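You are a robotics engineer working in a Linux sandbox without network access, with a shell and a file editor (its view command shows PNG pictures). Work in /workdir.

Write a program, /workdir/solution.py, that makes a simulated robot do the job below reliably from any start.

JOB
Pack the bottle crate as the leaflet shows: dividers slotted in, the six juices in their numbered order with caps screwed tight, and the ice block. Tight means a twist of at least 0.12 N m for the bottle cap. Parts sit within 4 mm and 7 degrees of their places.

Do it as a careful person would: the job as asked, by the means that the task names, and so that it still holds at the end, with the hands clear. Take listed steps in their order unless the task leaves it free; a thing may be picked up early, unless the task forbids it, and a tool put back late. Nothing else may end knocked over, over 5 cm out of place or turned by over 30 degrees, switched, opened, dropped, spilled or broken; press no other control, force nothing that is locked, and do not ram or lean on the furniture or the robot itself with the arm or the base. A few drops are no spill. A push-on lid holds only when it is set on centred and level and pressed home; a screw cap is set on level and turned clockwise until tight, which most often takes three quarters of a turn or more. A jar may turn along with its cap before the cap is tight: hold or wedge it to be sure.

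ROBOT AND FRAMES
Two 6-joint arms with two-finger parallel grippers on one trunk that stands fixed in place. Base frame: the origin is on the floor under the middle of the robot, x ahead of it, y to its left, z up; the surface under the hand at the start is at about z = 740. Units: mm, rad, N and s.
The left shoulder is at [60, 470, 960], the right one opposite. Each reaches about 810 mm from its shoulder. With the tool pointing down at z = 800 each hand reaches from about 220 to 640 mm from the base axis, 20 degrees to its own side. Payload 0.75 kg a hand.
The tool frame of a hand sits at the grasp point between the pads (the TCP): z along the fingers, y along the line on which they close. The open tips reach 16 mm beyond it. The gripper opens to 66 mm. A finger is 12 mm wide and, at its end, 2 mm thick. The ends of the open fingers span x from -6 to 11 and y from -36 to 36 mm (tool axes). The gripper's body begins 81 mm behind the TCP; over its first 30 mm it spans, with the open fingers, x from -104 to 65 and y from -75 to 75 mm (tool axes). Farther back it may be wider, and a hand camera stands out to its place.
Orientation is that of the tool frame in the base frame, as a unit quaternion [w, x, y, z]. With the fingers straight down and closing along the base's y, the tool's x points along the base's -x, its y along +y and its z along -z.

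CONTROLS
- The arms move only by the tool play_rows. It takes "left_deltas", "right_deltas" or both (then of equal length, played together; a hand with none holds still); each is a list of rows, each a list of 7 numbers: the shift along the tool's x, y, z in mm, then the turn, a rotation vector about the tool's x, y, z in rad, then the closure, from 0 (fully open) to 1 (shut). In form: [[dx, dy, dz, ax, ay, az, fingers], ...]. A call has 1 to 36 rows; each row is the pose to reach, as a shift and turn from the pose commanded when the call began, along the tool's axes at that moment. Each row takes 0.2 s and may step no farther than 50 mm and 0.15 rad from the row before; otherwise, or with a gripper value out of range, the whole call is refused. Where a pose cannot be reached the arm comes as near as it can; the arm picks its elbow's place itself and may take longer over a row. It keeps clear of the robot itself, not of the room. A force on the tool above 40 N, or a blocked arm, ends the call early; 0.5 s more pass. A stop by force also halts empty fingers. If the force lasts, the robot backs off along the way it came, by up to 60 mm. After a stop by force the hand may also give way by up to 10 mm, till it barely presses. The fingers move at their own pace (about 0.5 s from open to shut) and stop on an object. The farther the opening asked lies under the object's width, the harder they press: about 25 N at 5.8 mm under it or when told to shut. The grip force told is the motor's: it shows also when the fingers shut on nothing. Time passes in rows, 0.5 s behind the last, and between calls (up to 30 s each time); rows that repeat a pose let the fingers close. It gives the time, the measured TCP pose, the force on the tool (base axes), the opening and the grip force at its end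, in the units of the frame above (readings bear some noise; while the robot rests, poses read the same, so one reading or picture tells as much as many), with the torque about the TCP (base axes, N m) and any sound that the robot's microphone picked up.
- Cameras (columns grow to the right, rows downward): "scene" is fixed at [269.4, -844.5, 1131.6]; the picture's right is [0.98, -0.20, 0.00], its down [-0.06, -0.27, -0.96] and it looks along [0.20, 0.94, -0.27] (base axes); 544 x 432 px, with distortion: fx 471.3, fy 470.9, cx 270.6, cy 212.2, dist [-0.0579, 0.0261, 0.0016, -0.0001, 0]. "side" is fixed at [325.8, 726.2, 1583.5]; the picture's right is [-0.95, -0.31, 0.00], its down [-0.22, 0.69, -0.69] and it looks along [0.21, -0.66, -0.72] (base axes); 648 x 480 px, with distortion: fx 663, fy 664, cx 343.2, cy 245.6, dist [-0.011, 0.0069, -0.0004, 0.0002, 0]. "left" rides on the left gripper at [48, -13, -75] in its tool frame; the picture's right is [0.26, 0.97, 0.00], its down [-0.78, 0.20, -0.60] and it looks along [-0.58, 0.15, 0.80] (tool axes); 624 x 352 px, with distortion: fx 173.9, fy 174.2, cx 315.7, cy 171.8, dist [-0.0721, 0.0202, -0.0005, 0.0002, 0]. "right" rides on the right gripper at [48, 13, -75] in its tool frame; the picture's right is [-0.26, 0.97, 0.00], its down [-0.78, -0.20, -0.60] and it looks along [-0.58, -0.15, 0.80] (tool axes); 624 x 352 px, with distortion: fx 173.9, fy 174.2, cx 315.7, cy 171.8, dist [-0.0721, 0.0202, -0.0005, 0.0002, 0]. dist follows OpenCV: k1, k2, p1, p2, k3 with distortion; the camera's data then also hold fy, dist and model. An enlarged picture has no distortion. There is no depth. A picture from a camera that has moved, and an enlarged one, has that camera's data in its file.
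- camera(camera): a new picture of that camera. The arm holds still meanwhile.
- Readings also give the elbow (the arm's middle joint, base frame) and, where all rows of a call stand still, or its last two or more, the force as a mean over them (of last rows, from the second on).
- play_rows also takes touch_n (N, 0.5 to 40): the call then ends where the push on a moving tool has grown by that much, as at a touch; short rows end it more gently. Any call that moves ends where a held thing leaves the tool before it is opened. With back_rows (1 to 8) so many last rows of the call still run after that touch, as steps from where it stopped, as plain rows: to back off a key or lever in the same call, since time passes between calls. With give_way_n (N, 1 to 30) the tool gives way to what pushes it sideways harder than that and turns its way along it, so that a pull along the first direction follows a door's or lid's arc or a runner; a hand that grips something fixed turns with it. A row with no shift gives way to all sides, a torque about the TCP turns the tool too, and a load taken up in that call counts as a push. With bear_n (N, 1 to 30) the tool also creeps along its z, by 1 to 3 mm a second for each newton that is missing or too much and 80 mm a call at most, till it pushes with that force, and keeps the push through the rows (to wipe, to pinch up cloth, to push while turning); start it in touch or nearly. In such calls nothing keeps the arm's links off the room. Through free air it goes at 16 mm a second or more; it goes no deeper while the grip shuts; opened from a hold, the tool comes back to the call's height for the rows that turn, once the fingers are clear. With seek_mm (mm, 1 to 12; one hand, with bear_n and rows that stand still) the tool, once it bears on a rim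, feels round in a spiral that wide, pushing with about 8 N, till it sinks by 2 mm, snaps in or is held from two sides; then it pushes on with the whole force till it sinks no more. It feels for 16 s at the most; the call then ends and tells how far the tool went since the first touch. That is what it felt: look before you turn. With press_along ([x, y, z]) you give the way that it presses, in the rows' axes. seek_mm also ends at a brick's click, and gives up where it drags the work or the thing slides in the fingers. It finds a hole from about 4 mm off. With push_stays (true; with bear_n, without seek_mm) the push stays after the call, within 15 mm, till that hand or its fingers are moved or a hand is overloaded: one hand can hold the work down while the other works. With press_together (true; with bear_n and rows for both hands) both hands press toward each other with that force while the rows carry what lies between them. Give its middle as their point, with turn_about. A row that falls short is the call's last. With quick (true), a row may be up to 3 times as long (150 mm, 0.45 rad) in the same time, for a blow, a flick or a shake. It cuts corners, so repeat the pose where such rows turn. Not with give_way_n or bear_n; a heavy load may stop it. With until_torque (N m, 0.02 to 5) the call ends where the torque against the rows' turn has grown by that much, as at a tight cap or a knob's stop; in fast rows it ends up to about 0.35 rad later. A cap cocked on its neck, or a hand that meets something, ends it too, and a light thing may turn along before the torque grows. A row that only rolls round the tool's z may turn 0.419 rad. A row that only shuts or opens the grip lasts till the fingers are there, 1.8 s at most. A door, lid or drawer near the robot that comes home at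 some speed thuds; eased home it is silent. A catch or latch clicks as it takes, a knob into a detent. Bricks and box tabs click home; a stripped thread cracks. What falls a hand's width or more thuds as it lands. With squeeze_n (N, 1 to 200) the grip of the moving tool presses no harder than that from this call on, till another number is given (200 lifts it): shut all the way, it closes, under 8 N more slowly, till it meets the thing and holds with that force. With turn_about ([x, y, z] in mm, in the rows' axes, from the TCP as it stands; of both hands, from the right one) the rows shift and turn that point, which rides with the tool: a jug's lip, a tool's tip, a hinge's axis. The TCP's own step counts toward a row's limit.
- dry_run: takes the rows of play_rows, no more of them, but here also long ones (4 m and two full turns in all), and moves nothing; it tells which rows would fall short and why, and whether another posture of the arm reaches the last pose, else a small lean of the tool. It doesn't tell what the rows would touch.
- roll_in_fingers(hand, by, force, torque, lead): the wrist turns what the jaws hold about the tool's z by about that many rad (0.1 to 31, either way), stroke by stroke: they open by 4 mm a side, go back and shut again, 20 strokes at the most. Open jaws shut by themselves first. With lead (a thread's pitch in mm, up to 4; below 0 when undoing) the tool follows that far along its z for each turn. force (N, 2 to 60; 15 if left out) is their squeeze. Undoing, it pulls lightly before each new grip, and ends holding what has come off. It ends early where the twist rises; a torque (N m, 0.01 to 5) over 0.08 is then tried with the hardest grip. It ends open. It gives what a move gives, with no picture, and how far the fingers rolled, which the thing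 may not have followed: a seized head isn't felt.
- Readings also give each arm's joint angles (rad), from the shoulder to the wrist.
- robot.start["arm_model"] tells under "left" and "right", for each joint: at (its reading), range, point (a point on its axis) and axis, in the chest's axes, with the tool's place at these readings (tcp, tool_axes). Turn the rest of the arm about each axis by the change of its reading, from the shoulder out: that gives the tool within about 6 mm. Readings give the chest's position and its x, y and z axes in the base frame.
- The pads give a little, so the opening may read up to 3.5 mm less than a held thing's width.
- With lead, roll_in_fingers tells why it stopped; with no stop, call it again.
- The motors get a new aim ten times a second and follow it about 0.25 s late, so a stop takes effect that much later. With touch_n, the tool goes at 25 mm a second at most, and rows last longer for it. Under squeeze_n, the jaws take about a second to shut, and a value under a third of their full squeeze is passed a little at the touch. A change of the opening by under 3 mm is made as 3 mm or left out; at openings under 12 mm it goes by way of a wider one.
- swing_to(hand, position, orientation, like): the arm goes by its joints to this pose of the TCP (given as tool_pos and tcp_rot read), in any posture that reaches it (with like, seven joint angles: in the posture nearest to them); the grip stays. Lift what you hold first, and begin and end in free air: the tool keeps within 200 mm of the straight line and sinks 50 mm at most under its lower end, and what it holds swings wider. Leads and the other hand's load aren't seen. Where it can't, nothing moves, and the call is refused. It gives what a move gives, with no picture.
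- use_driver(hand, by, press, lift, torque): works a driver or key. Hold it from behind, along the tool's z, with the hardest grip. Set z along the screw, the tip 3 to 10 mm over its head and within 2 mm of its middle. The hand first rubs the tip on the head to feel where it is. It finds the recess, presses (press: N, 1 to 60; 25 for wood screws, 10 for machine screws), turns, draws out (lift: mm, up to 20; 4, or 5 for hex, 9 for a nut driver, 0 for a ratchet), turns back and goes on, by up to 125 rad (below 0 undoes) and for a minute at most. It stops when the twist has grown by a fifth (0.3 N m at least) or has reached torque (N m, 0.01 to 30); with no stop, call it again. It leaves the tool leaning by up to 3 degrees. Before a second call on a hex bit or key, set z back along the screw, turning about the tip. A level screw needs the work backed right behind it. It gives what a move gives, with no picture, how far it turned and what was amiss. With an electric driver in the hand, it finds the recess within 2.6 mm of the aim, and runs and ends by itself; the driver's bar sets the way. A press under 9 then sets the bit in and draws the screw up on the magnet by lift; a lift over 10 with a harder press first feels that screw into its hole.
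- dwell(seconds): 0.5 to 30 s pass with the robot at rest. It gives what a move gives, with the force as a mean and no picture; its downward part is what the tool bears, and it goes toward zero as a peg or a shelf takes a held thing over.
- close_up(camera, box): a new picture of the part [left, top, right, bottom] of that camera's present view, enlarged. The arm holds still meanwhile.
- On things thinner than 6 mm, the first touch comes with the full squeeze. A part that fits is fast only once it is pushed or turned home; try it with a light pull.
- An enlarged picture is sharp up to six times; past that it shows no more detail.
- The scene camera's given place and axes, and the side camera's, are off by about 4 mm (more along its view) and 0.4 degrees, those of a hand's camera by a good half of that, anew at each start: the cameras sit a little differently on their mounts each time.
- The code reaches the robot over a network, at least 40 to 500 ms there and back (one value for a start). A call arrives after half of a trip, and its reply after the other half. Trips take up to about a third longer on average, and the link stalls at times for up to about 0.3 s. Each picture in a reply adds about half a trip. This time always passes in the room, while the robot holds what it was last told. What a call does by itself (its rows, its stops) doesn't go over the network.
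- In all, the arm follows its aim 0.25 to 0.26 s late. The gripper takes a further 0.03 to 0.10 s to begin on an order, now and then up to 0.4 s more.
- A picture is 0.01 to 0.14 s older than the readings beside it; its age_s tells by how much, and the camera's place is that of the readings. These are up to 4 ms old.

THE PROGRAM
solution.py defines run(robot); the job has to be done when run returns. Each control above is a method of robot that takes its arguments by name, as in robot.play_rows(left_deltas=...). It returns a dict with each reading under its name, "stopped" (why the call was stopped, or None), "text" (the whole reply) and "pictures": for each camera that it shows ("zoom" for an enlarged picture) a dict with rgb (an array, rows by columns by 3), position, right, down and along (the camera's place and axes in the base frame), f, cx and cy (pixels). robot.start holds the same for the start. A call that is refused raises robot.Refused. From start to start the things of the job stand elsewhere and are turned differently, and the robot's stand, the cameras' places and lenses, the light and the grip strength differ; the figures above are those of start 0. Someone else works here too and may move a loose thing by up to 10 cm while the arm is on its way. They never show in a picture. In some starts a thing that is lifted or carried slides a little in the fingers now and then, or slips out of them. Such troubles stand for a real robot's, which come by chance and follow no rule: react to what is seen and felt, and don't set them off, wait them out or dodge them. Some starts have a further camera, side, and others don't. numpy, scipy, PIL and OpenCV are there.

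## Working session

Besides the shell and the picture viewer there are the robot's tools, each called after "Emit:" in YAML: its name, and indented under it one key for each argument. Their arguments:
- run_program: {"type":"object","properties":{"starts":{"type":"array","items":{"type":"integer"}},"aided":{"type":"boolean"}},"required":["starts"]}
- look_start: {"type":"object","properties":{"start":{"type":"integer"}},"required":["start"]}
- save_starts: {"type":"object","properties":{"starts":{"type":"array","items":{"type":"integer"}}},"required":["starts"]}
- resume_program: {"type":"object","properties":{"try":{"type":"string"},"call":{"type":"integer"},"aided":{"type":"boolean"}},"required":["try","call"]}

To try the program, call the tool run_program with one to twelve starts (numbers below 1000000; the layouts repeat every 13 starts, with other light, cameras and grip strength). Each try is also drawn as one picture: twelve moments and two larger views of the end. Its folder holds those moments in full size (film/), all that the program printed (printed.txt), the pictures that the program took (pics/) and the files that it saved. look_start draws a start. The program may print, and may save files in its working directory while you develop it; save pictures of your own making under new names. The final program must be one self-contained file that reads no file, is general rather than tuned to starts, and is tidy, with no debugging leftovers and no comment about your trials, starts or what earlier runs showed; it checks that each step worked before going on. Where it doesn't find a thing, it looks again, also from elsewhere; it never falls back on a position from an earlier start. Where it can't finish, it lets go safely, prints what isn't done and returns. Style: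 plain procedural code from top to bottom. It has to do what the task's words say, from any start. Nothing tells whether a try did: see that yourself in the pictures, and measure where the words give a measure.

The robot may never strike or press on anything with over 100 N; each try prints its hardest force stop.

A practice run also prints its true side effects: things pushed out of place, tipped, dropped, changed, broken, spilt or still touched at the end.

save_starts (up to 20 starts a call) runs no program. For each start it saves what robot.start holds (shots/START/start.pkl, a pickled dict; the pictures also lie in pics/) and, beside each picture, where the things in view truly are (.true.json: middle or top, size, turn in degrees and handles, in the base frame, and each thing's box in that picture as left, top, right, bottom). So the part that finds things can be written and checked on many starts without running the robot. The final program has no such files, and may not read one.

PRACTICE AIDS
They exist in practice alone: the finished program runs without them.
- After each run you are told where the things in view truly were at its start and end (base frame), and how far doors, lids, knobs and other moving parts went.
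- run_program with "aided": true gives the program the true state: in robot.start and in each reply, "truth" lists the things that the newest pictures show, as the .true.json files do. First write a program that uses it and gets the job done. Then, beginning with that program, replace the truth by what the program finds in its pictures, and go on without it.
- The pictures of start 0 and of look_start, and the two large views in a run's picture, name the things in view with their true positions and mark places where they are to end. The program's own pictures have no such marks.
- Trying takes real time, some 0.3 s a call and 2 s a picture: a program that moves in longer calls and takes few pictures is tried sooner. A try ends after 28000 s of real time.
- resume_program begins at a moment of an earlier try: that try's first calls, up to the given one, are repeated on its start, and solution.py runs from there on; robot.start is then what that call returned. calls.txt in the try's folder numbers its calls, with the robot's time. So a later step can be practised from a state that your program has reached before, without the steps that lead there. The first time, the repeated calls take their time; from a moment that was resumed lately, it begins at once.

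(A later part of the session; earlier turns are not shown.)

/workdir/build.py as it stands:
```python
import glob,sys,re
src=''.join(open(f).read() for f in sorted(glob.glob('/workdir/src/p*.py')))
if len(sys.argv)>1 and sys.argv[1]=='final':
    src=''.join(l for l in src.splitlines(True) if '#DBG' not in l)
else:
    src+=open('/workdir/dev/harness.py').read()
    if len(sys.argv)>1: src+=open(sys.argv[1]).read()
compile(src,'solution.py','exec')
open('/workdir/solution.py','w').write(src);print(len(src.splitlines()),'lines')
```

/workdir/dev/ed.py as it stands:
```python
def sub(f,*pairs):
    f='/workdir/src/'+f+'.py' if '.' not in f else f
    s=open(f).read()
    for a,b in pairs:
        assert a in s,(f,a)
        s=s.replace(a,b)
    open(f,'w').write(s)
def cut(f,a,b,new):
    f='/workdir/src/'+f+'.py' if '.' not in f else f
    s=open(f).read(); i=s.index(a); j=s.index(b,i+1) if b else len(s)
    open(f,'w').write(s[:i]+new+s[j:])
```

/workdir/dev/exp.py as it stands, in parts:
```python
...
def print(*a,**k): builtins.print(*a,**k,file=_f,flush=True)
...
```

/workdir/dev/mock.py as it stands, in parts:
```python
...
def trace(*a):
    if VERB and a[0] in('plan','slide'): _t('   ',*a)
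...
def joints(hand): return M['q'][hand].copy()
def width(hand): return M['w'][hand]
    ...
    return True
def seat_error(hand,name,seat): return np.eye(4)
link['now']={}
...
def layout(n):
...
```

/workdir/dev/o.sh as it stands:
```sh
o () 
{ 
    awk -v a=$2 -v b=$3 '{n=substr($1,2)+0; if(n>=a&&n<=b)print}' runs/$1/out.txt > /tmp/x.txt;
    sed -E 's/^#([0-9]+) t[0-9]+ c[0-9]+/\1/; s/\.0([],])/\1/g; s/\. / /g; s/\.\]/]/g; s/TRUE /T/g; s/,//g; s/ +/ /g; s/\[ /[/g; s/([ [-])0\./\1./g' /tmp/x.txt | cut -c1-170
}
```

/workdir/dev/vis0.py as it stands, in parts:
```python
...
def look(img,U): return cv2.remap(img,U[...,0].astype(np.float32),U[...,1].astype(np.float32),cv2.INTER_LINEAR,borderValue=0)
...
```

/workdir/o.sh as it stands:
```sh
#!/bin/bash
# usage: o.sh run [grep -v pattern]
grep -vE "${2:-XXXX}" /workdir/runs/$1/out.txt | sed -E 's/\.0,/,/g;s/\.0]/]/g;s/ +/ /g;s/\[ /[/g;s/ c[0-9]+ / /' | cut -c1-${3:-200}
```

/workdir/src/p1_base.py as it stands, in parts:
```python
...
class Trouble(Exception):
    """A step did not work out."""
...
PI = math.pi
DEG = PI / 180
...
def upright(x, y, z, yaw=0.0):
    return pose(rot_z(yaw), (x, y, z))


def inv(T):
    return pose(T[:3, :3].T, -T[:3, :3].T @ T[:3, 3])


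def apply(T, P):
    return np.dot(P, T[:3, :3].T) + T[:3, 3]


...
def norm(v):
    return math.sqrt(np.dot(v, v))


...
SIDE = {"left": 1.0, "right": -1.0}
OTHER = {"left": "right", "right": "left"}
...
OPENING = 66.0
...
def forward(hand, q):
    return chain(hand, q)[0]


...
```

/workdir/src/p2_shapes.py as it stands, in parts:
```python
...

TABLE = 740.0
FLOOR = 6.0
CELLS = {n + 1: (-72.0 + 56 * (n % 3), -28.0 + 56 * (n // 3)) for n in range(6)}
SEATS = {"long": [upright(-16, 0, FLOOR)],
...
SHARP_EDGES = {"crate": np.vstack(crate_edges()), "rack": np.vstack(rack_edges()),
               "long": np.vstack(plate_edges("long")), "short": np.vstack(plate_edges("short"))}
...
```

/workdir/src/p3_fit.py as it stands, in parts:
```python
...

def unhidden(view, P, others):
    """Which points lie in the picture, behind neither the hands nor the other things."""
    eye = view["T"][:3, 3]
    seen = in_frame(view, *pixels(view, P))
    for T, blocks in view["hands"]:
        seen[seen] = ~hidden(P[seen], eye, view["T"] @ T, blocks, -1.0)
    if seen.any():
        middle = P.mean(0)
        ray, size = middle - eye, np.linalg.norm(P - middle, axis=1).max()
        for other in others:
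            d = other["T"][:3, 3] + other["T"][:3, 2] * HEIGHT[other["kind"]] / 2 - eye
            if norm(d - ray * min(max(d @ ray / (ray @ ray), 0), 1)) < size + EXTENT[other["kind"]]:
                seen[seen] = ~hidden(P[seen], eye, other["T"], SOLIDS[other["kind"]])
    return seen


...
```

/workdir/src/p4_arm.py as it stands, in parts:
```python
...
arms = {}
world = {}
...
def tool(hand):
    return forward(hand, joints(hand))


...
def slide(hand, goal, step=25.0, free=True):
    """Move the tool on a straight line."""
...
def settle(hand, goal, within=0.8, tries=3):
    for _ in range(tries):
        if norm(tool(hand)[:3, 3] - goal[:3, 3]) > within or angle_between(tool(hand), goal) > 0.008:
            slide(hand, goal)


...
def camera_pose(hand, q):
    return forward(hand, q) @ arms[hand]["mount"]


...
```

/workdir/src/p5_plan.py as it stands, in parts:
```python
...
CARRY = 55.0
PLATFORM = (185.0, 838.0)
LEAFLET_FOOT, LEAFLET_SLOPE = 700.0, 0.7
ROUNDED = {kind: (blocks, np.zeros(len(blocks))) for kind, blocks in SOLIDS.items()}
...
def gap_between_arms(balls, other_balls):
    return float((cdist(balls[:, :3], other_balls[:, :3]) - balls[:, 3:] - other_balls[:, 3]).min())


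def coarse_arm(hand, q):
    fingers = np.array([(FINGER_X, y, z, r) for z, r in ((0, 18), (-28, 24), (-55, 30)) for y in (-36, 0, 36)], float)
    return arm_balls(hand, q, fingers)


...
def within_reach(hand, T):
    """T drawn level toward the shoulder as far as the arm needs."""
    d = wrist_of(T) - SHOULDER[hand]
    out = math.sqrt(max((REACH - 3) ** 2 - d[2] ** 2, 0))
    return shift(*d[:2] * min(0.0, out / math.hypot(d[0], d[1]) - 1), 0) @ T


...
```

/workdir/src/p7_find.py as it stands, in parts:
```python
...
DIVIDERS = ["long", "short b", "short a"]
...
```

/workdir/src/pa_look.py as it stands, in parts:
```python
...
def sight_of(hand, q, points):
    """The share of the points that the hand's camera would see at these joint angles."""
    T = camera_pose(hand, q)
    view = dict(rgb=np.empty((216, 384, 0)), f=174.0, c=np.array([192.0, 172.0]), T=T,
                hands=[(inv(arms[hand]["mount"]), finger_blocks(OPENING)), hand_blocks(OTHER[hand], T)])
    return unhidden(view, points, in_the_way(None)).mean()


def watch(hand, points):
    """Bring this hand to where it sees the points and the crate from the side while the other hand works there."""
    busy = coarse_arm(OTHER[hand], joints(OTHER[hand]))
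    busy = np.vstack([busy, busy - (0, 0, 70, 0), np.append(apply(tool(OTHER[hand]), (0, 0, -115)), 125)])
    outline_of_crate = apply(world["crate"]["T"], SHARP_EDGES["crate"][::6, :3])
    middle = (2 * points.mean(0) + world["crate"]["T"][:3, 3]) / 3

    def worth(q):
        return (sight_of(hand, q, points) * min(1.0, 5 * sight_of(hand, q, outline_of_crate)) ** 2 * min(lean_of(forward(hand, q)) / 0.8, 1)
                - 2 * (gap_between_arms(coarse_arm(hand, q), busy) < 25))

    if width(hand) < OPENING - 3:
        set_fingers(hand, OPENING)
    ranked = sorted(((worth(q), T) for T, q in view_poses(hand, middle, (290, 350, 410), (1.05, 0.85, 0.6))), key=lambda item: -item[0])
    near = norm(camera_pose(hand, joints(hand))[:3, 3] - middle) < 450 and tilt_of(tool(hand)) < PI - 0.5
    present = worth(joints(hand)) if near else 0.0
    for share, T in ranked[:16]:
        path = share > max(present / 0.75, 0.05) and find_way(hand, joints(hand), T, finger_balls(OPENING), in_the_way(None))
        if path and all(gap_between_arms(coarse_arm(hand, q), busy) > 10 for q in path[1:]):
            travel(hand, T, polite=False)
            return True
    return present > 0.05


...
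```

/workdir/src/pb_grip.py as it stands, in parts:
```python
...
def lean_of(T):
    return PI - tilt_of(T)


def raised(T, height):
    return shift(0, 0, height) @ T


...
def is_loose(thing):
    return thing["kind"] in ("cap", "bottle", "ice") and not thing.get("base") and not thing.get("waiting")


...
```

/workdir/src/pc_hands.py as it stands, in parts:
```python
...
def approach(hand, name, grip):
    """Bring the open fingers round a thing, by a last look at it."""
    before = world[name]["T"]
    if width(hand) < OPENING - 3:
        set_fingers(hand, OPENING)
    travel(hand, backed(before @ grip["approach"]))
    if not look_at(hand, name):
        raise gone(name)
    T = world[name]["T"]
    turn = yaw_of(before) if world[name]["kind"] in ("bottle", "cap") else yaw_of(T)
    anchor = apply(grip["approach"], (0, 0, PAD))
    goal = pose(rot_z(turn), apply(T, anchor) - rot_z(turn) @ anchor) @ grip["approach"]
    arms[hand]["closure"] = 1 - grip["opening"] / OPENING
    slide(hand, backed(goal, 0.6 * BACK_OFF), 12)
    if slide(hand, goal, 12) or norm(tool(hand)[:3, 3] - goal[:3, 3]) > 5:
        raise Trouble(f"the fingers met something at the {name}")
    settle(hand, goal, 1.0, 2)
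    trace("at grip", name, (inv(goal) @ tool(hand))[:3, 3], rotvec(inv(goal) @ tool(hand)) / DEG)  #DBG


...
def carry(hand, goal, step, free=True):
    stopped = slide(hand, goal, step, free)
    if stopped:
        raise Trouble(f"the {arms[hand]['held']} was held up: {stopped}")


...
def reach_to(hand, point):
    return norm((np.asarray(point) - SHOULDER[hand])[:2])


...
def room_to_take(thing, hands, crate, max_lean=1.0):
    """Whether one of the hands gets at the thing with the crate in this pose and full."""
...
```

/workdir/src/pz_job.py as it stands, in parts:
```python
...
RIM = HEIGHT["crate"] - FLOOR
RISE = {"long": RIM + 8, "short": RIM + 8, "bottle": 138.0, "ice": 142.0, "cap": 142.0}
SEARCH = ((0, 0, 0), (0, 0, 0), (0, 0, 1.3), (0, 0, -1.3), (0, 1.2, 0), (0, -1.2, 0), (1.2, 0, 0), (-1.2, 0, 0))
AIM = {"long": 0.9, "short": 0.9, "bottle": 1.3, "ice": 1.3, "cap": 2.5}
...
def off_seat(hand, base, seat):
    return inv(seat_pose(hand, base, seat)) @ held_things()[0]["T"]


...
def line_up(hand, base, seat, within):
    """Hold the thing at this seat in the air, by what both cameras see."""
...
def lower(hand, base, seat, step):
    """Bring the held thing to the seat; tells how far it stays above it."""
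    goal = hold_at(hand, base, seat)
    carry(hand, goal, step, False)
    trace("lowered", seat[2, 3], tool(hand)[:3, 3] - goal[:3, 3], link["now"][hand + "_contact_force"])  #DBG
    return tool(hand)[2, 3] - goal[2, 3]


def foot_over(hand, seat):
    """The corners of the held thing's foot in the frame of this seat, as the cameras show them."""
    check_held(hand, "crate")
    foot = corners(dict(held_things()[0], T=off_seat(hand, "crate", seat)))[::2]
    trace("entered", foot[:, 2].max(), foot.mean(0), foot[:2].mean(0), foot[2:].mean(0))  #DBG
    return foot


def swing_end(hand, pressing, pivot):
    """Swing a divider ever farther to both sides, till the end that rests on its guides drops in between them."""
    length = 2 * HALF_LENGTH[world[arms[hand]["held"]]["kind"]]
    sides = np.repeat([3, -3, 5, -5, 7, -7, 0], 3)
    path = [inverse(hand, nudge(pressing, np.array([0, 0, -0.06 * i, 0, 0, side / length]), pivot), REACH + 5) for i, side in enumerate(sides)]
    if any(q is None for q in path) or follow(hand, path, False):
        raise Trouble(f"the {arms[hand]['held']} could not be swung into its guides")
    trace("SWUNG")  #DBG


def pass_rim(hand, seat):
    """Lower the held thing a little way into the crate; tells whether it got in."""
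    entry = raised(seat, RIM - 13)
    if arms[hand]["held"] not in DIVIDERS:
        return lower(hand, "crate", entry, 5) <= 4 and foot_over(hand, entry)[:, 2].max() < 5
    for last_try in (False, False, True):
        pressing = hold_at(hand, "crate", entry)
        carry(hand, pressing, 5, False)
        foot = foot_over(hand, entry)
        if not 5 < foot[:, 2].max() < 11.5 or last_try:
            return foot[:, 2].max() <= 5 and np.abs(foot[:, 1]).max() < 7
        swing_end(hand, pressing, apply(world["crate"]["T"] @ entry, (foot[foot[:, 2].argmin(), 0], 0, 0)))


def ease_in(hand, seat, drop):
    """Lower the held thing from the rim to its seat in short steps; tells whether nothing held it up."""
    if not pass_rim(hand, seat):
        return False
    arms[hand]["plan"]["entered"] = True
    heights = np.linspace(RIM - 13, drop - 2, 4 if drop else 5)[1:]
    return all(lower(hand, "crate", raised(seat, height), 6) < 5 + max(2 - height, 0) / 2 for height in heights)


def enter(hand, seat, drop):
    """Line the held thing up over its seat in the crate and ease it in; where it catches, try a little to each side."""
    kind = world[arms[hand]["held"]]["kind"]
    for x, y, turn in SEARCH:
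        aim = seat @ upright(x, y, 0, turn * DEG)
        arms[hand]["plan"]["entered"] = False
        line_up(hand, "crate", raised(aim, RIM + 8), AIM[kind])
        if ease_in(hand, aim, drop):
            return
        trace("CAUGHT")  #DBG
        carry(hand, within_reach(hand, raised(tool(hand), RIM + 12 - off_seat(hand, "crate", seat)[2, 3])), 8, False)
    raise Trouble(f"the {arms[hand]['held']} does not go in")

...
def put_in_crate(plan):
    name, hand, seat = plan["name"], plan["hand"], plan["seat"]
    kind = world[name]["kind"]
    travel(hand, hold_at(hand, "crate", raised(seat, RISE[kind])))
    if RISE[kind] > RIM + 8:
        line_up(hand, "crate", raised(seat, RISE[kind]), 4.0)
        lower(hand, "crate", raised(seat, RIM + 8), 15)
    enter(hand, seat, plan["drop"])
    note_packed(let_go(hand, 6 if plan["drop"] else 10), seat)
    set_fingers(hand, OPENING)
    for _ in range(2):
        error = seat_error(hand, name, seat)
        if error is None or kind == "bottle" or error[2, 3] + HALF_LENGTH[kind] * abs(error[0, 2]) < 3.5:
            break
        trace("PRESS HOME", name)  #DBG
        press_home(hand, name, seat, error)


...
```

View /workdir/m.png

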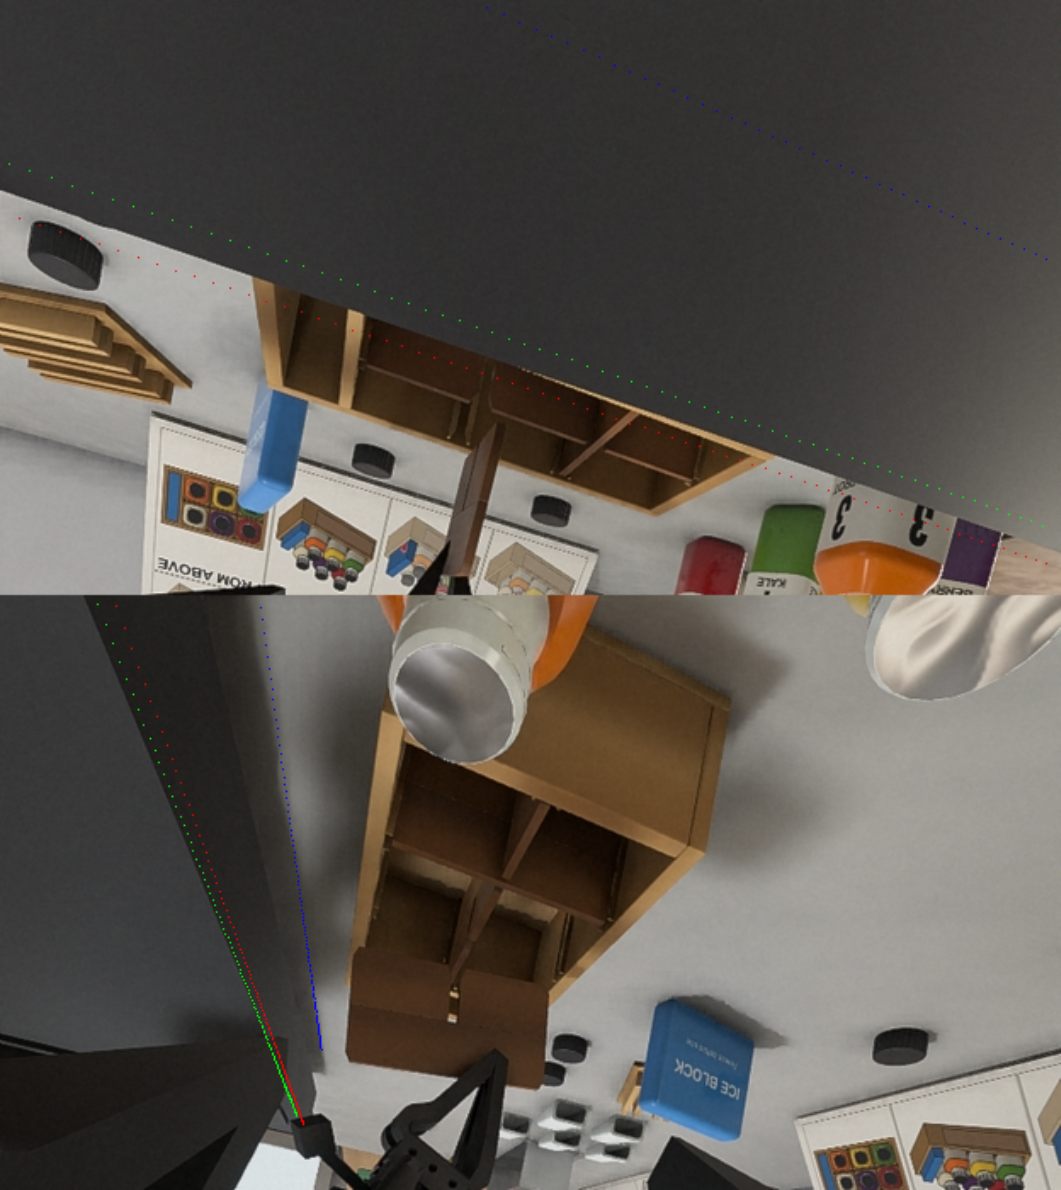

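```bash
cd /workdir; python3 - <<'E'
exec(open('dev/ed.py').read())
sub('p5_plan',('PLATFORM = (185.0, 838.0)\n',''))
sub('p2_shapes',('TABLE = 740.0\n','TABLE = 740.0\nPLATFORM = (185.0, 838.0)\n'))
f='p3_fit' if 'def unhidden' in open('src/p3_fit.py').read() else 'p2_shapes'
sub(f,('''"""Which points lie in the picture, behind neither the hands nor the other things."""''','''"""Which points lie in the picture and not behind the robot's platform, its hands or the other things."""'''),
('''    for T, blocks in view["hands"]:
        seen[seen]''','''    if eye[0] < PLATFORM[0]:
        seen &= (P[:, 2] - eye[2]) * (PLATFORM[0] - eye[0]) > (PLATFORM[1] - eye[2]) * (P[:, 0] - eye[0])
    for T, blocks in view["hands"]:
        seen[seen]'''))
cut('pa_look','def watch(','    if width(hand) < OPENING - 3:','''def breadth(points, eye):
    """How broad a cloud of points looks from the eye, as a share of its broadest look."""
    spread, sight = np.cov(points.T) + np.eye(3), points.mean(0) - eye
    return math.sqrt(np.linalg.eigvalsh(spread)[0] * sight @ np.linalg.solve(spread, sight)) / norm(sight)


def watch(hand, points):
    """Bring this hand to where it sees the points and the crate from the side while the other hand works there."""
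    busy = coarse_arm(OTHER[hand], joints(OTHER[hand]))
    busy = np.vstack([busy, busy - (0, 0, 70, 0), np.append(apply(tool(OTHER[hand]), (0, 0, -115)), 125)])
    outline_of_crate = apply(world["crate"]["T"], SHARP_EDGES["crate"][::6, :3])
    middle = (2 * points.mean(0) + world["crate"]["T"][:3, 3]) / 3

    def worth(q):
        if gap_between_arms(coarse_arm(hand, q), busy) < 25:
            return 0.0
        return (sight_of(hand, q, points) * min(1.0, 5 * sight_of(hand, q, outline_of_crate)) ** 2
                * min(1.0, lean_of(forward(hand, q)) / 0.8) * min(1.0, 0.15 + 1.3 * breadth(points, camera_pose(hand, q)[:3, 3])))

''')
cut('pz_job','def swing_end','def seat_error','''def pass_rim(hand, seat):
    """Lower the held thing a little way into the crate; tells whether it got in, and along which way to try it next."""
    if arms[hand]["held"] not in DIVIDERS:
        entry = raised(seat, RIM - 13)
        return lower(hand, "crate", entry, 5) <= 4 and foot_over(hand, entry)[:, 2].max() < 5, 0.0
    entry = raised(seat, RIM - 10)
    lower(hand, "crate", entry, 5)
    foot = foot_over(hand, entry)
    high, low = foot[foot[:, 2].argmax()], foot[foot[:, 2].argmin()]
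    one_end_on_rim = high[2] > 7.8 and low[2] < high[2] - 3
    return high[2] < 4 and np.abs(foot[:, 1]).max() < 7, -np.sign(high[0]) * one_end_on_rim


def ease_down(hand, seat, drop):
    """Lower the held thing from below the rim to its seat in short steps; tells whether nothing held it up."""
    heights = np.linspace(RIM - 13, drop - 2, 4 if drop else 5)[1:]
    return all(lower(hand, "crate", raised(seat, height), 6) < 5 + max(2 - height, 0) / 2 for height in heights)


def enter(hand, plan):
    """Line the held thing up over its seat in the crate and ease it in; where it catches, try a little to each side."""
    kind, seat, along = world[plan["name"]]["kind"], plan["seat"], 0.0
    for x, y, turn in SEARCH:
        aim = seat @ upright(x + along, y, 0, turn * DEG)
        line_up(hand, "crate", raised(aim, RIM + 8), AIM[kind])
        arms[hand]["plan"]["entered"], way = pass_rim(hand, aim)
        if arms[hand]["plan"]["entered"] and ease_down(hand, aim, plan["drop"]):
            return
        trace("CAUGHT", way)  #DBG
        arms[hand]["plan"]["entered"], along = False, np.clip(along + 1.2 * way, -3, 3)
        carry(hand, within_reach(hand, raised(tool(hand), RIM + 12 - off_seat(hand, "crate", seat)[2, 3])), 8, False)
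    raise Trouble(f"the {plan['name']} does not go in")


''')
sub('pz_job',('enter(hand, seat, plan["drop"])','enter(hand, plan)'),
('SEARCH = ((0, 0, 0), (0, 0, 0), (0, 0, 1.3), (0, 0, -1.3), (0, 1.2, 0), (0, -1.2, 0), (1.2, 0, 0), (-1.2, 0, 0))',
 'SEARCH = ((0, 0, 0), (0, 0, 0), (0, 0, 0), (0, 1.3, 0), (0, -1.3, 0), (0, 0, 1), (0, 0, -1), (1.3, 0, 0), (-1.3, 0, 0))'))
sub('pc_hands',('''    if slide(hand, goal, 12) or norm(tool(hand)[:3, 3] - goal[:3, 3]) > 5:
        raise Trouble(f"the fingers met something at the {name}")
    settle(hand, goal, 1.0, 2)
''','''    free = not slide(hand, goal, 12) and (inv(goal) @ tool(hand))[2, 3] > -6
    if free:
        settle(hand, goal, 1.0, 2)
    if not free or norm(tool(hand)[:3, 3] - goal[:3, 3]) > 6:
        raise Trouble(f"the fingers met something at the {name}")
'''))
E
timeout 560 python3 dev/mock.py 8 20 21 23 25 | cut -c1-400
```

```text
8 ok cpu 71 sim 826 crate (320,-20,-95) rack 0/0 21 b3L0 c6R0 crateL12 longR0 sbR0 saR0 b1L0 b2L0 b3L12 b4L12 b5L12 b6L24 c1R0 c3R0 c2R0 c6R0 c4L45 c4L0 c5R35 c5L0 iceR0 {}
20 FAIL the crate can't be brought within reach cpu 3 sim 0 crate (530,160,-90) rack 51/-3 0  {}
21 FAIL there is no spot for the cap 6 cpu 39 sim 726 crate (320,-40,-81) rack 27/7 20 b3L0 crateR0 c1R0 saR0 longR0 sbR0 saR0 b1L0 b2L12 b3L24 b4L12 b5L12 b6L24 c1R0 c2R0 c3R0 c4L35 c4L0 c5R24 c5R0 {}
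23 FAIL there is no spot for the cap 2 cpu 46 sim 759 crate (320,0,112) rack 16/8 23 b1L0 b2L0 b3L12 c3R0 c4L0 c5R12 c6R24 crateL0 longR12 sbR0 saR0 b1L24 b2L12 b3L0 b4L24 b5L12 b6L12 c4L0 c5R0 c6R0 c3R0 c1L24 c1L0 {}
25 FAIL there is no spot for the ice cpu 43 sim 741 crate (340,-40,-16) rack 44/-10 19 c3R0 crateL0 longR24 sbR0 saR0 b1L12 b2L35 b3L35 b4L24 b5L12 b6L24 c5R0 c6R0 c3R0 c4R0 c1R12 c1R0 c2R45 c2R0 {}
```

```bash
cd /workdir; cat > dev/m2.py <<'E'
exec(open('/workdir/dev/mock.py').read().split("if __name__")[0])
for n,name in ((20,'crate'),(21,'cap 6'),(23,'cap 2'),(25,'ice'),(28,None),(31,None),(34,None),(36,None),(37,None),(38,None)):
    layout(n)
    crate=upright(330,-30,740,-PI/2)
    bad=[(t['name'],t['T'][:2,3].round().tolist(),[round(reach_to(h,t['T'][:3,3])) for h in SIDE]) for t in world.values() if (is_loose(t) and not room_to_take(t,SIDE,crate)) or t['name']==name]
    print(n,bad,'rack',world['rack']['T'][:2,3].round())
for n in range(13):
    layout(n); print(n,[(t['name'],t['T'][:2,3].round().tolist(),round(min(reach_to(h,t['T'][:3,3]) for h in SIDE))) for t in world.values() if is_loose(t) and min(reach_to(h,t['T'][:3,3]) for h in SIDE)>690])
E
python3 dev/m2.py
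```

```text
20 [('crate', [530.0, 160.0], [563, 786]), ('cap 5', [382.0, 36.0], [541, 599]), ('cap 6', [375.0, -127.0], [675, 466])] rack [606. -31.]
21 [('cap 6', [666.0, -30.0], [785, 749])] rack [ 594. -282.]
23 [('cap 2', [670.0, -58.0], [807, 736]), ('cap 3', [401.0, -34.0], [608, 554]), ('cap 5', [361.0, 41.0], [524, 594])] rack [ 575. -161.]
25 [('ice', [667.0, -54.0], [802, 736])] rack [ 597. -268.]
28 [('ice', [690.0, 2.0], [784, 787]), ('cap 4', [317.0, -136.0], [658, 422]), ('cap 5', [331.0, -41.0], [578, 508])] rack [ 667. -324.]
31 [('ice', [712.0, -37.0], [826, 782]), ('cap 3', [340.0, 35.0], [517, 577])] rack [ 638. -195.]
34 [('cap 4', [668.0, 23.0], [755, 783]), ('cap 6', [251.0, 53.0], [459, 556])] rack [ 550. -316.]
36 [('cap 2', [649.0, -13.0], [762, 746]), ('cap 3', [357.0, -66.0], [612, 502]), ('cap 5', [340.0, 67.0], [491, 606]), ('cap 6', [315.0, -150.0], [670, 409])] rack [ 541. -198.]
37 [('bottle 2', [358.0, 45.0], [519, 595]), ('cap 6', [241.0, -33.0], [535, 473])] rack [ 593. -310.]
38 [('ice', [659.0, -111.0], [835, 699])] rack [ 577. -296.]
0 []
1 [('bottle 4', [639.0, 42.0], 720)]
2 [('ice', [643.0, -13.0], 741), ('bottle 6', [667.0, 91.0], 716)]
3 [('ice', [644.0, -52.0], 718)]
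4 [('cap 1', [678.0, 142.0], 700)]
5 [('ice', [672.0, -39.0], 749)]
6 [('cap 4', [640.0, 74.0], 702)]
7 []
8 [('cap 4', [626.0, 39.0], 711)]
9 []
10 [('ice', [775.0, 401.0], 718), ('cap 2', [623.0, -55.0], 699)]
11 [('ice', [631.0, -48.0], 710), ('bottle 3', [653.0, 34.0], 736)]
12 [('ice', [663.0, -64.0], 727)]
```

```bash
cd /workdir; python3 build.py; cat ev.sh
```

```text
2570 lines
#!/bin/bash
for d in /workdir/runs/$1_*; do echo == $d; grep -E "SETBACK|CAUGHT|RETIGHTEN|PRESS|STOPPED|SOUND|EXC|END|drawn" $d/out.txt | sed -E 's/\(the readings are from after the stop\); the commanded pose is now the measured one//' | cut -c1-230 | head -${2:-25}; done
```

Emit:
run_program:
  starts: [37,43,44,46]
  aided: true

```text
start 37: the program ran to its end; ended at 1463 s after 909 calls; force stops 0; side effects: none; picture: runs/043_start37/film.png
truly, at the start (base frame, mm): bottle crate middle [492.0, -92.0, 773.0], turned 91.0 degrees; long divider middle [645.0, -322.0, 775.0], turned -98.0 degrees; short divider middle [574.0, -312.0, 775.0], turned -98.0 degrees; short divider middle [610.0, -317.0, 775.0], turned -98.0 degrees; ice block middle [631.0, -48.0, 784.0], turned -159.0 degrees; juice bottle middle [618.0, 152.0, 804.0], turned 116.0 degrees; juice bottle middle [375.0, 93.0, 804.0], turned 159.0 degrees; juice bottle middle [653.0, 34.0, 804.0], turned -97.0 degrees; juice bottle middle [681.0, 238.0, 804.0], turned -85.0 degrees; juice bottle middle [458.0, 97.0, 804.0], turned -168.0 degrees; juice bottle middle [515.0, 253.0, 804.0], turned 42.0 degrees; bottle cap middle [343.0, -288.0, 748.0], turned -57.0 degrees; bottle cap middle [649.0, -113.0, 748.0], turned 165.0 degrees; bottle cap middle [491.0, -248.0, 748.0], turned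 64.0 degrees; bottle cap middle [388.0, -398.0, 748.0], turned -172.0 degrees; bottle cap middle [499.0, -336.0, 748.0], turned -137.0 degrees
truly, at the end (base frame, mm): bottle crate middle [303.0, -61.0, 773.0], turned 90.0 degrees; long divider middle [302.0, -78.0, 775.0], turned -90.0 degrees; short divider middle [303.0, -49.0, 775.0], turned 180.0 degrees; short divider middle [302.0, -105.0, 775.0], turned 180.0 degrees; ice block middle [631.0, -48.0, 784.0], turned -159.0 degrees; juice bottle middle [329.0, -132.0, 810.0], turned 89.0 degrees; juice bottle middle [331.0, -78.0, 810.0], turned -177.0 degrees; juice bottle middle [690.0, 36.0, 764.0], turned -100.0 degrees; juice bottle middle [681.0, 238.0, 804.0], turned -85.0 degrees; juice bottle middle [369.0, 97.0, 764.0], turned 60.0 degrees; juice bottle middle [515.0, 253.0, 804.0], turned 42.0 degrees; bottle cap middle [343.0, -288.0, 748.0], turned -57.0 degrees; bottle cap middle [649.0, -113.0, 748.0], turned 165.0 degrees; bottle cap middle [491.0, -248.0, 748.0], turned 64.0 degrees; bottle cap middle [388.0, -398.0, 748.0], turned -172.0 degrees; bottle cap middle [499.0, -336.0, 748.0], turned -137.0 degrees
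Setback: the bottle 3 does not go in.
Setback: the left arm finds no free way.
Setback: not found: bottle 3, bottle 5.
Setback: not found: bottle 3, bottle 5.
Setback: not found: bottle 3, bottle 5.
Setback: not found: bottle 3, bottle 5.
Setback: not found: bottle 3, bottle 5.
Setback: not found: bottle 3, bottle 5.
Setback: not found: bottle 3, bottle 5.
Setback: not found: bottle 3, bottle 5.
Setback: not found: bottle 3, bottle 5.
Setback: not found: bottle 3, bottle 5.
Not done: the bottle 3 is not in the crate; the bottle 4 is not in the crate; the bottle 5 is not in the crate; the bottle 6 is not in the crate; the ice is not in the crate; the bottle 1 has no tight cap; the bottle 2 has no tight cap; the bottle 3 has no tight cap; the bottle 4 has no tight cap; the bottle 5 has no tight cap; the bottle 6 has no tight cap.

start 43: the program ran to its end; ended at 2888 s after 1376 calls; force stops 0; side effects: none; picture: runs/043_start43/film.png
truly, at the start (base frame, mm): bottle crate middle [571.0, 6.0, 773.0], turned -173.0 degrees; long divider middle [679.0, -211.0, 775.0], turned -78.0 degrees; short divider middle [609.0, -227.0, 775.0], turned -78.0 degrees; short divider middle [644.0, -219.0, 775.0], turned -78.0 degrees; ice block middle [506.0, -176.0, 784.0], turned 104.0 degrees; juice bottle middle [588.0, 250.0, 804.0], turned -10.0 degrees; juice bottle middle [319.0, 339.0, 804.0], turned 64.0 degrees; juice bottle middle [314.0, 214.0, 804.0], turned -43.0 degrees; juice bottle middle [608.0, 326.0, 804.0], turned 64.0 degrees; juice bottle middle [689.0, 284.0, 804.0], turned -158.0 degrees; juice bottle middle [466.0, 273.0, 804.0], turned 71.0 degrees; bottle cap middle [678.0, 142.0, 748.0], turned 128.0 degrees; bottle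 cap middle [341.0, -198.0, 748.0], turned 162.0 degrees; bottle cap middle [387.0, -73.0, 748.0], turned 13.0 degrees; bottle cap middle [410.0, 169.0, 748.0], turned -71.0 degrees; bottle cap middle [499.0, 157.0, 748.0], turned 91.0 degrees
truly, at the end (base frame, mm): bottle crate middle [329.0, -20.0, 773.0], turned -113.0 degrees; long divider middle [336.0, -6.0, 775.0], turned -113.0 degrees; short divider middle [325.0, -31.0, 775.0], turned 157.0 degrees; short divider middle [347.0, 20.0, 775.0], turned 157.0 degrees; ice block middle [349.0, -440.0, 784.0], turned 14.0 degrees; juice bottle middle [331.0, 58.0, 810.0], turned -23.0 degrees; juice bottle middle [308.0, 5.0, 810.0], turned 67.0 degrees; juice bottle middle [288.0, -46.0, 810.0], turned -23.0 degrees; juice bottle middle [381.0, 34.0, 810.0], turned 67.0 degrees; juice bottle middle [361.0, -17.0, 810.0], turned 156.0 degrees; juice bottle middle [339.0, -67.0, 810.0], turned 66.0 degrees; bottle cap middle [288.0, -46.0, 869.0], turned 109.0 degrees; bottle cap middle [339.0, -67.0, 869.0], turned -122.0 degrees; bottle cap middle [361.0, -17.0, 869.0], turned 45.0 degrees; bottle cap middle [331.0, 58.0, 869.0], turned -22.0 degrees; bottle cap middle [381.0, 34.0, 869.0], turned 132.0 degrees
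Setback: the cap 5 is not where it was last seen.
Setback: the cap did not go on the bottle 4.
Setback: no hand can put the ice in.
Setback: no hand can put the ice in.
Setback: no hand can put the ice in.
Setback: no hand can put the ice in.
Setback: no hand can put the ice in.
Setback: no hand can put the ice in.
Setback: no hand can put the ice in.
Setback: no hand can put the ice in.
Setback: no hand can put the ice in.
Setback: no hand can put the ice in.
Not done: the ice is not in the crate.

start 44: the program ran to its end; ended at 1415 s after 925 calls; force stops 0; side effects: none; picture: runs/043_start44/film.png
truly, at the start (base frame, mm): bottle crate middle [522.0, 42.0, 773.0], turned -92.0 degrees; long divider middle [661.0, -187.0, 775.0], turned -89.0 degrees; short divider middle [589.0, -188.0, 775.0], turned -89.0 degrees; short divider middle [625.0, -187.0, 775.0], turned -89.0 degrees; ice block middle [672.0, -39.0, 784.0], turned 173.0 degrees; juice bottle middle [720.0, 348.0, 804.0], turned 112.0 degrees; juice bottle middle [569.0, 281.0, 804.0], turned -80.0 degrees; juice bottle middle [367.0, 150.0, 804.0], turned -117.0 degrees; juice bottle middle [475.0, 275.0, 804.0], turned 83.0 degrees; juice bottle middle [401.0, 50.0, 804.0], turned 61.0 degrees; juice bottle middle [375.0, 235.0, 804.0], turned -98.0 degrees; bottle cap middle [515.0, -135.0, 748.0], turned -8.0 degrees; bottle cap middle [528.0, -197.0, 748.0], turned 126.0 degrees; bottle cap middle [330.0, 19.0, 748.0], turned 86.0 degrees; bottle cap middle [249.0, -192.0, 748.0], turned -15.0 degrees; bottle cap middle [464.0, -258.0, 748.0], turned 132.0 degrees
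truly, at the end (base frame, mm): bottle crate middle [348.0, -41.0, 773.0], turned -79.0 degrees; long divider middle [345.0, -25.0, 775.0], turned -79.0 degrees; short divider middle [350.0, -53.0, 775.0], turned -169.0 degrees; short divider middle [340.0, 3.0, 775.0], turned -169.0 degrees; ice block middle [362.0, -126.0, 790.0], turned -169.0 degrees; juice bottle middle [306.0, 23.0, 810.0], turned 101.0 degrees; juice bottle middle [318.0, -30.0, 810.0], turned -80.0 degrees; juice bottle middle [329.0, -87.0, 810.0], turned -168.0 degrees; juice bottle middle [361.0, 35.0, 810.0], turned 101.0 degrees; juice bottle middle [371.0, -21.0, 810.0], turned 10.0 degrees; juice bottle middle [382.0, -75.0, 810.0], turned -79.0 degrees; bottle cap middle [318.0, -30.0, 869.0], turned 69.0 degrees; bottle cap middle [306.0, 23.0, 869.0], turned -139.0 degrees; bottle cap middle [361.0, 35.0, 869.0], turned -31.0 degrees; bottle cap middle [329.0, -87.0, 869.0], turned -66.0 degrees; bottle cap middle [381.0, -75.0, 869.0], turned -149.0 degrees
Setback: the bottle 4 was held up: stopped in row 4 (left hand): the held thing left the tool; the commanded pose is now the measured one.
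The crate is packed.

start 46: the program ran to its end; ended at 1620 s after 926 calls; force stops 0; side effects: none; picture: runs/043_start46/film.png
truly, at the start (base frame, mm): bottle crate middle [530.0, 160.0, 773.0], turned -90.0 degrees; long divider middle [649.0, -65.0, 775.0], turned -64.0 degrees; short divider middle [584.0, -97.0, 775.0], turned -64.0 degrees; short divider middle [617.0, -81.0, 775.0], turned -64.0 degrees; ice block middle [675.0, 262.0, 784.0], turned 79.0 degrees; juice bottle middle [536.0, 340.0, 804.0], turned -28.0 degrees; juice bottle middle [532.0, 437.0, 804.0], turned 145.0 degrees; juice bottle middle [349.0, 129.0, 804.0], turned 120.0 degrees; juice bottle middle [330.0, 439.0, 804.0], turned 62.0 degrees; juice bottle middle [639.0, 106.0, 804.0], turned -67.0 degrees; juice bottle middle [353.0, 261.0, 804.0], turned 22.0 degrees; bottle cap middle [466.0, 14.0, 748.0], turned 22.0 degrees; bottle cap middle [370.0, -206.0, 748.0], turned -102.0 degrees; bottle cap middle [655.0, -231.0, 748.0], turned 61.0 degrees; bottle cap middle [421.0, 171.0, 748.0], turned -168.0 degrees; bottle cap middle [372.0, 62.0, 748.0], turned 84.0 degrees
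truly, at the end (base frame, mm): bottle crate middle [308.0, 0.0, 773.0], turned -89.0 degrees; long divider middle [307.0, 16.0, 775.0], turned -89.0 degrees; short divider middle [308.0, -13.0, 775.0], turned 1.0 degrees; short divider middle [308.0, 44.0, 775.0], turned 1.0 degrees; ice block middle [294.0, -205.0, 784.0], turned 125.0 degrees; juice bottle middle [280.0, 71.0, 810.0], turned -91.0 degrees; juice bottle middle [278.0, 15.0, 810.0], turned 91.0 degrees; juice bottle middle [282.0, -40.0, 810.0], turned 91.0 degrees; juice bottle middle [336.0, 72.0, 810.0], turned 0.0 degrees; juice bottle middle [335.0, 16.0, 810.0], turned -2.0 degrees; juice bottle middle [336.0, -40.0, 810.0], turned 1.0 degrees; bottle cap middle [336.0, -40.0, 869.0], turned 108.0 degrees; bottle cap middle [282.0, -40.0, 869.0], turned -24.0 degrees; bottle cap middle [335.0, 16.0, 869.0], turned 89.0 degrees; bottle cap middle [336.0, 72.0, 869.0], turned -136.0 degrees; bottle cap middle [280.0, 71.0, 869.0], turned 113.0 degrees
Setback: the left arm was held up on its way: None.
Setback: the left arm was held up on its way: None.
Setback: the left arm was held up on its way: None.
Setback: the left arm was held up on its way: None.
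Setback: the left arm was held up on its way: None.
Setback: the left arm was held up on its way: None.
Setback: the left arm was held up on its way: None.
Setback: the left arm was held up on its way: None.
Setback: the left arm was held up on its way: None.
Setback: the left arm was held up on its way: None.
Setback: the left arm was held up on its way: None.
Setback: the left arm was held up on its way: None.
The left hand stays where it is: the left arm was held up on its way: None.
Not done: the ice is not in the crate; the rack is not back in its place.
```

```bash
cd /workdir; ./ev.sh 043 12; . dev/o.sh; grep -n "plan bottle 3" runs/043_start37/out.txt | cut -c1-200
```

```text
== /workdir/runs/043_start37
#254 t443 c99 drawn [-0.6 -0.3 12.4] [6.0, -4.6, -6.3]
#280 t474 c110 CAUGHT 0.00
#289 t485 c114 CAUGHT 0.00
#311 t506 c121 CAUGHT 0.00
#330 t525 c127 CAUGHT 0.00
#339 t534 c130 CAUGHT 0.00
#348 t544 c134 CAUGHT 0.00
#370 t564 c139 CAUGHT 0.00
#379 t573 c142 CAUGHT 0.00
#393 t588 c148 CAUGHT 0.00
#394 t589 c148 SETBACK Trouble('the bottle 3 does not go in') ['pack2354', 'put_in_crate2148', 'enter2096']
#403 t603 c149 SETBACK Trouble('the left arm finds no free way') ['look_again1492', 'survey_views1140', 'travel930']
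== /workdir/runs/043_start43
#385 t749 c145 drawn [ 0.1  0.2 13.7] [11.1, -3.8, -3.2]
#454 t870 c177 CAUGHT 0.00
#489 t930 c194 SETBACK Trouble('the cap 5 is not where it was last seen') ['cap_next_bottle2384', 'set_cap_on2274', 'pick1704', 'approach1677']
#700 t1334 c253 SETBACK Trouble('the cap did not go on the bottle 4') ['cap_next_bottle2384', 'set_cap_on2278']
#933 t1828 c352 SETBACK Trouble('no hand can put the ice in') ['pack2354', 'take_for_crate2347']
#982 t1948 c397 SETBACK Trouble('no hand can put the ice in') ['pack2354', 'take_for_crate2347']
#1029 t2070 c444 SETBACK Trouble('no hand can put the ice in') ['pack2354', 'take_for_crate2347']
#1077 t2178 c486 SETBACK Trouble('no hand can put the ice in') ['pack2354', 'take_for_crate2347']
#1126 t2305 c537 SETBACK Trouble('no hand can put the ice in') ['pack2354', 'take_for_crate2347']
#1174 t2420 c585 SETBACK Trouble('no hand can put the ice in') ['pack2354', 'take_for_crate2347']
#1223 t2543 c627 SETBACK Trouble('no hand can put the ice in') ['pack2354', 'take_for_crate2347']
#1272 t2653 c664 SETBACK Trouble('no hand can put the ice in') ['pack2354', 'take_for_crate2347']
== /workdir/runs/043_start44
#365 t581 c145 STOPPED play_rows stopped in row 4 (left hand): the held thing left the tool; the commanded pose is now the measured one
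#365 t583 c145 SETBACK Trouble('the bottle 4 was held up: stopped in row 4 (left hand): the held thing left the tool; the commanded pose is now the measured one') ['pack2354', 'take_for_crate2348', 'pick1715', 'carry1721']
#863 t1327 c289 drawn [-3.7  0.5 13.3] [8.7, 7.7, -5.1]
#925 t1415 c310 END
== /workdir/runs/043_start46
#414 t786 c181 drawn [-0.9  1.1 12.3] [10.6, -5.8, -3.7]
#443 t827 c195 CAUGHT 0.00
#658 t1182 c258 RETIGHTEN False 114.72
#869 t1523 c301 drawn [-0.5 -0.2 16.5] [12.2, -0.9, -5.1]
#879 t1555 c304 SETBACK Trouble('the left arm was held up on its way: None') ['pack2354', 'take_for_crate2348', 'pick1704', 'approach1675', 'travel932', 'make_room920', 'travel935']
#882 t1562 c304 SETBACK Trouble('the left arm was held up on its way: None') ['look_again1492', 'survey_views1140', 'travel935']
#887 t1568 c304 SETBACK Trouble('the left arm was held up on its way: None') ['look_again1492', 'survey_views1140', 'travel935']
#890 t1572 c304 SETBACK Trouble('the left arm was held up on its way: None') ['look_again1492', 'survey_views1140', 'travel935']
#895 t1578 c304 SETBACK Trouble('the left arm was held up on its way: None') ['look_again1492', 'survey_views1140', 'travel935']
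#898 t1582 c304 SETBACK Trouble('the left arm was held up on its way: None') ['look_again1492', 'survey_views1140', 'travel935']
#903 t1588 c305 SETBACK Trouble('the left arm was held up on its way: None') ['look_again1492', 'survey_views1140', 'travel935']
#906 t1592 c305 SETBACK Trouble('the left arm was held up on its way: None') ['look_again1492', 'survey_views1140', 'travel935']
120:#243 t424 c99 plan bottle 3 left lean 54.00 cost 2.85 drop 0.00 <329.7 -19.4 746.5 y-0.5 t0.2> [] draw [-40.3  29.6   0. ]
```

```bash
cd /workdir; wc -l src/*.py; cat dev/o.sh; cat ev.sh; ls runs | tail -12
```

```text
   162 src/p1_base.py
   171 src/p2_shapes.py
   193 src/p3_fit.py
   212 src/p4_arm.py
   199 src/p5_plan.py
    78 src/p6_calibrate.py
   114 src/p7_find.py
   134 src/p8_survey.py
   238 src/pa_look.py
   166 src/pb_grip.py
   253 src/pc_hands.py
   577 src/pz_job.py
  2497 total
o () 
{ 
    awk -v a=$2 -v b=$3 '{n=substr($1,2)+0; if(n>=a&&n<=b)print}' runs/$1/out.txt > /tmp/x.txt;
    sed -E 's/^#([0-9]+) t[0-9]+ c[0-9]+/\1/; s/\.0([],])/\1/g; s/\. / /g; s/\.\]/]/g; s/TRUE /T/g; s/,//g; s/ +/ /g; s/\[ /[/g; s/([ [-])0\./\1./g' /tmp/x.txt | cut -c1-170
}
#!/bin/bash
for d in /workdir/runs/$1_*; do echo == $d; grep -E "SETBACK|CAUGHT|RETIGHTEN|PRESS|STOPPED|SOUND|EXC|END|drawn" $d/out.txt | sed -E 's/\(the readings are from after the stop\); the commanded pose is now the measured one//' | cut -c1-230 | head -${2:-25}; done
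042_start24
042_start29
042_start30
042_start31
042_start33
042_start34
042_start35
042_start36
043_start37
043_start43
043_start44
043_start46
```

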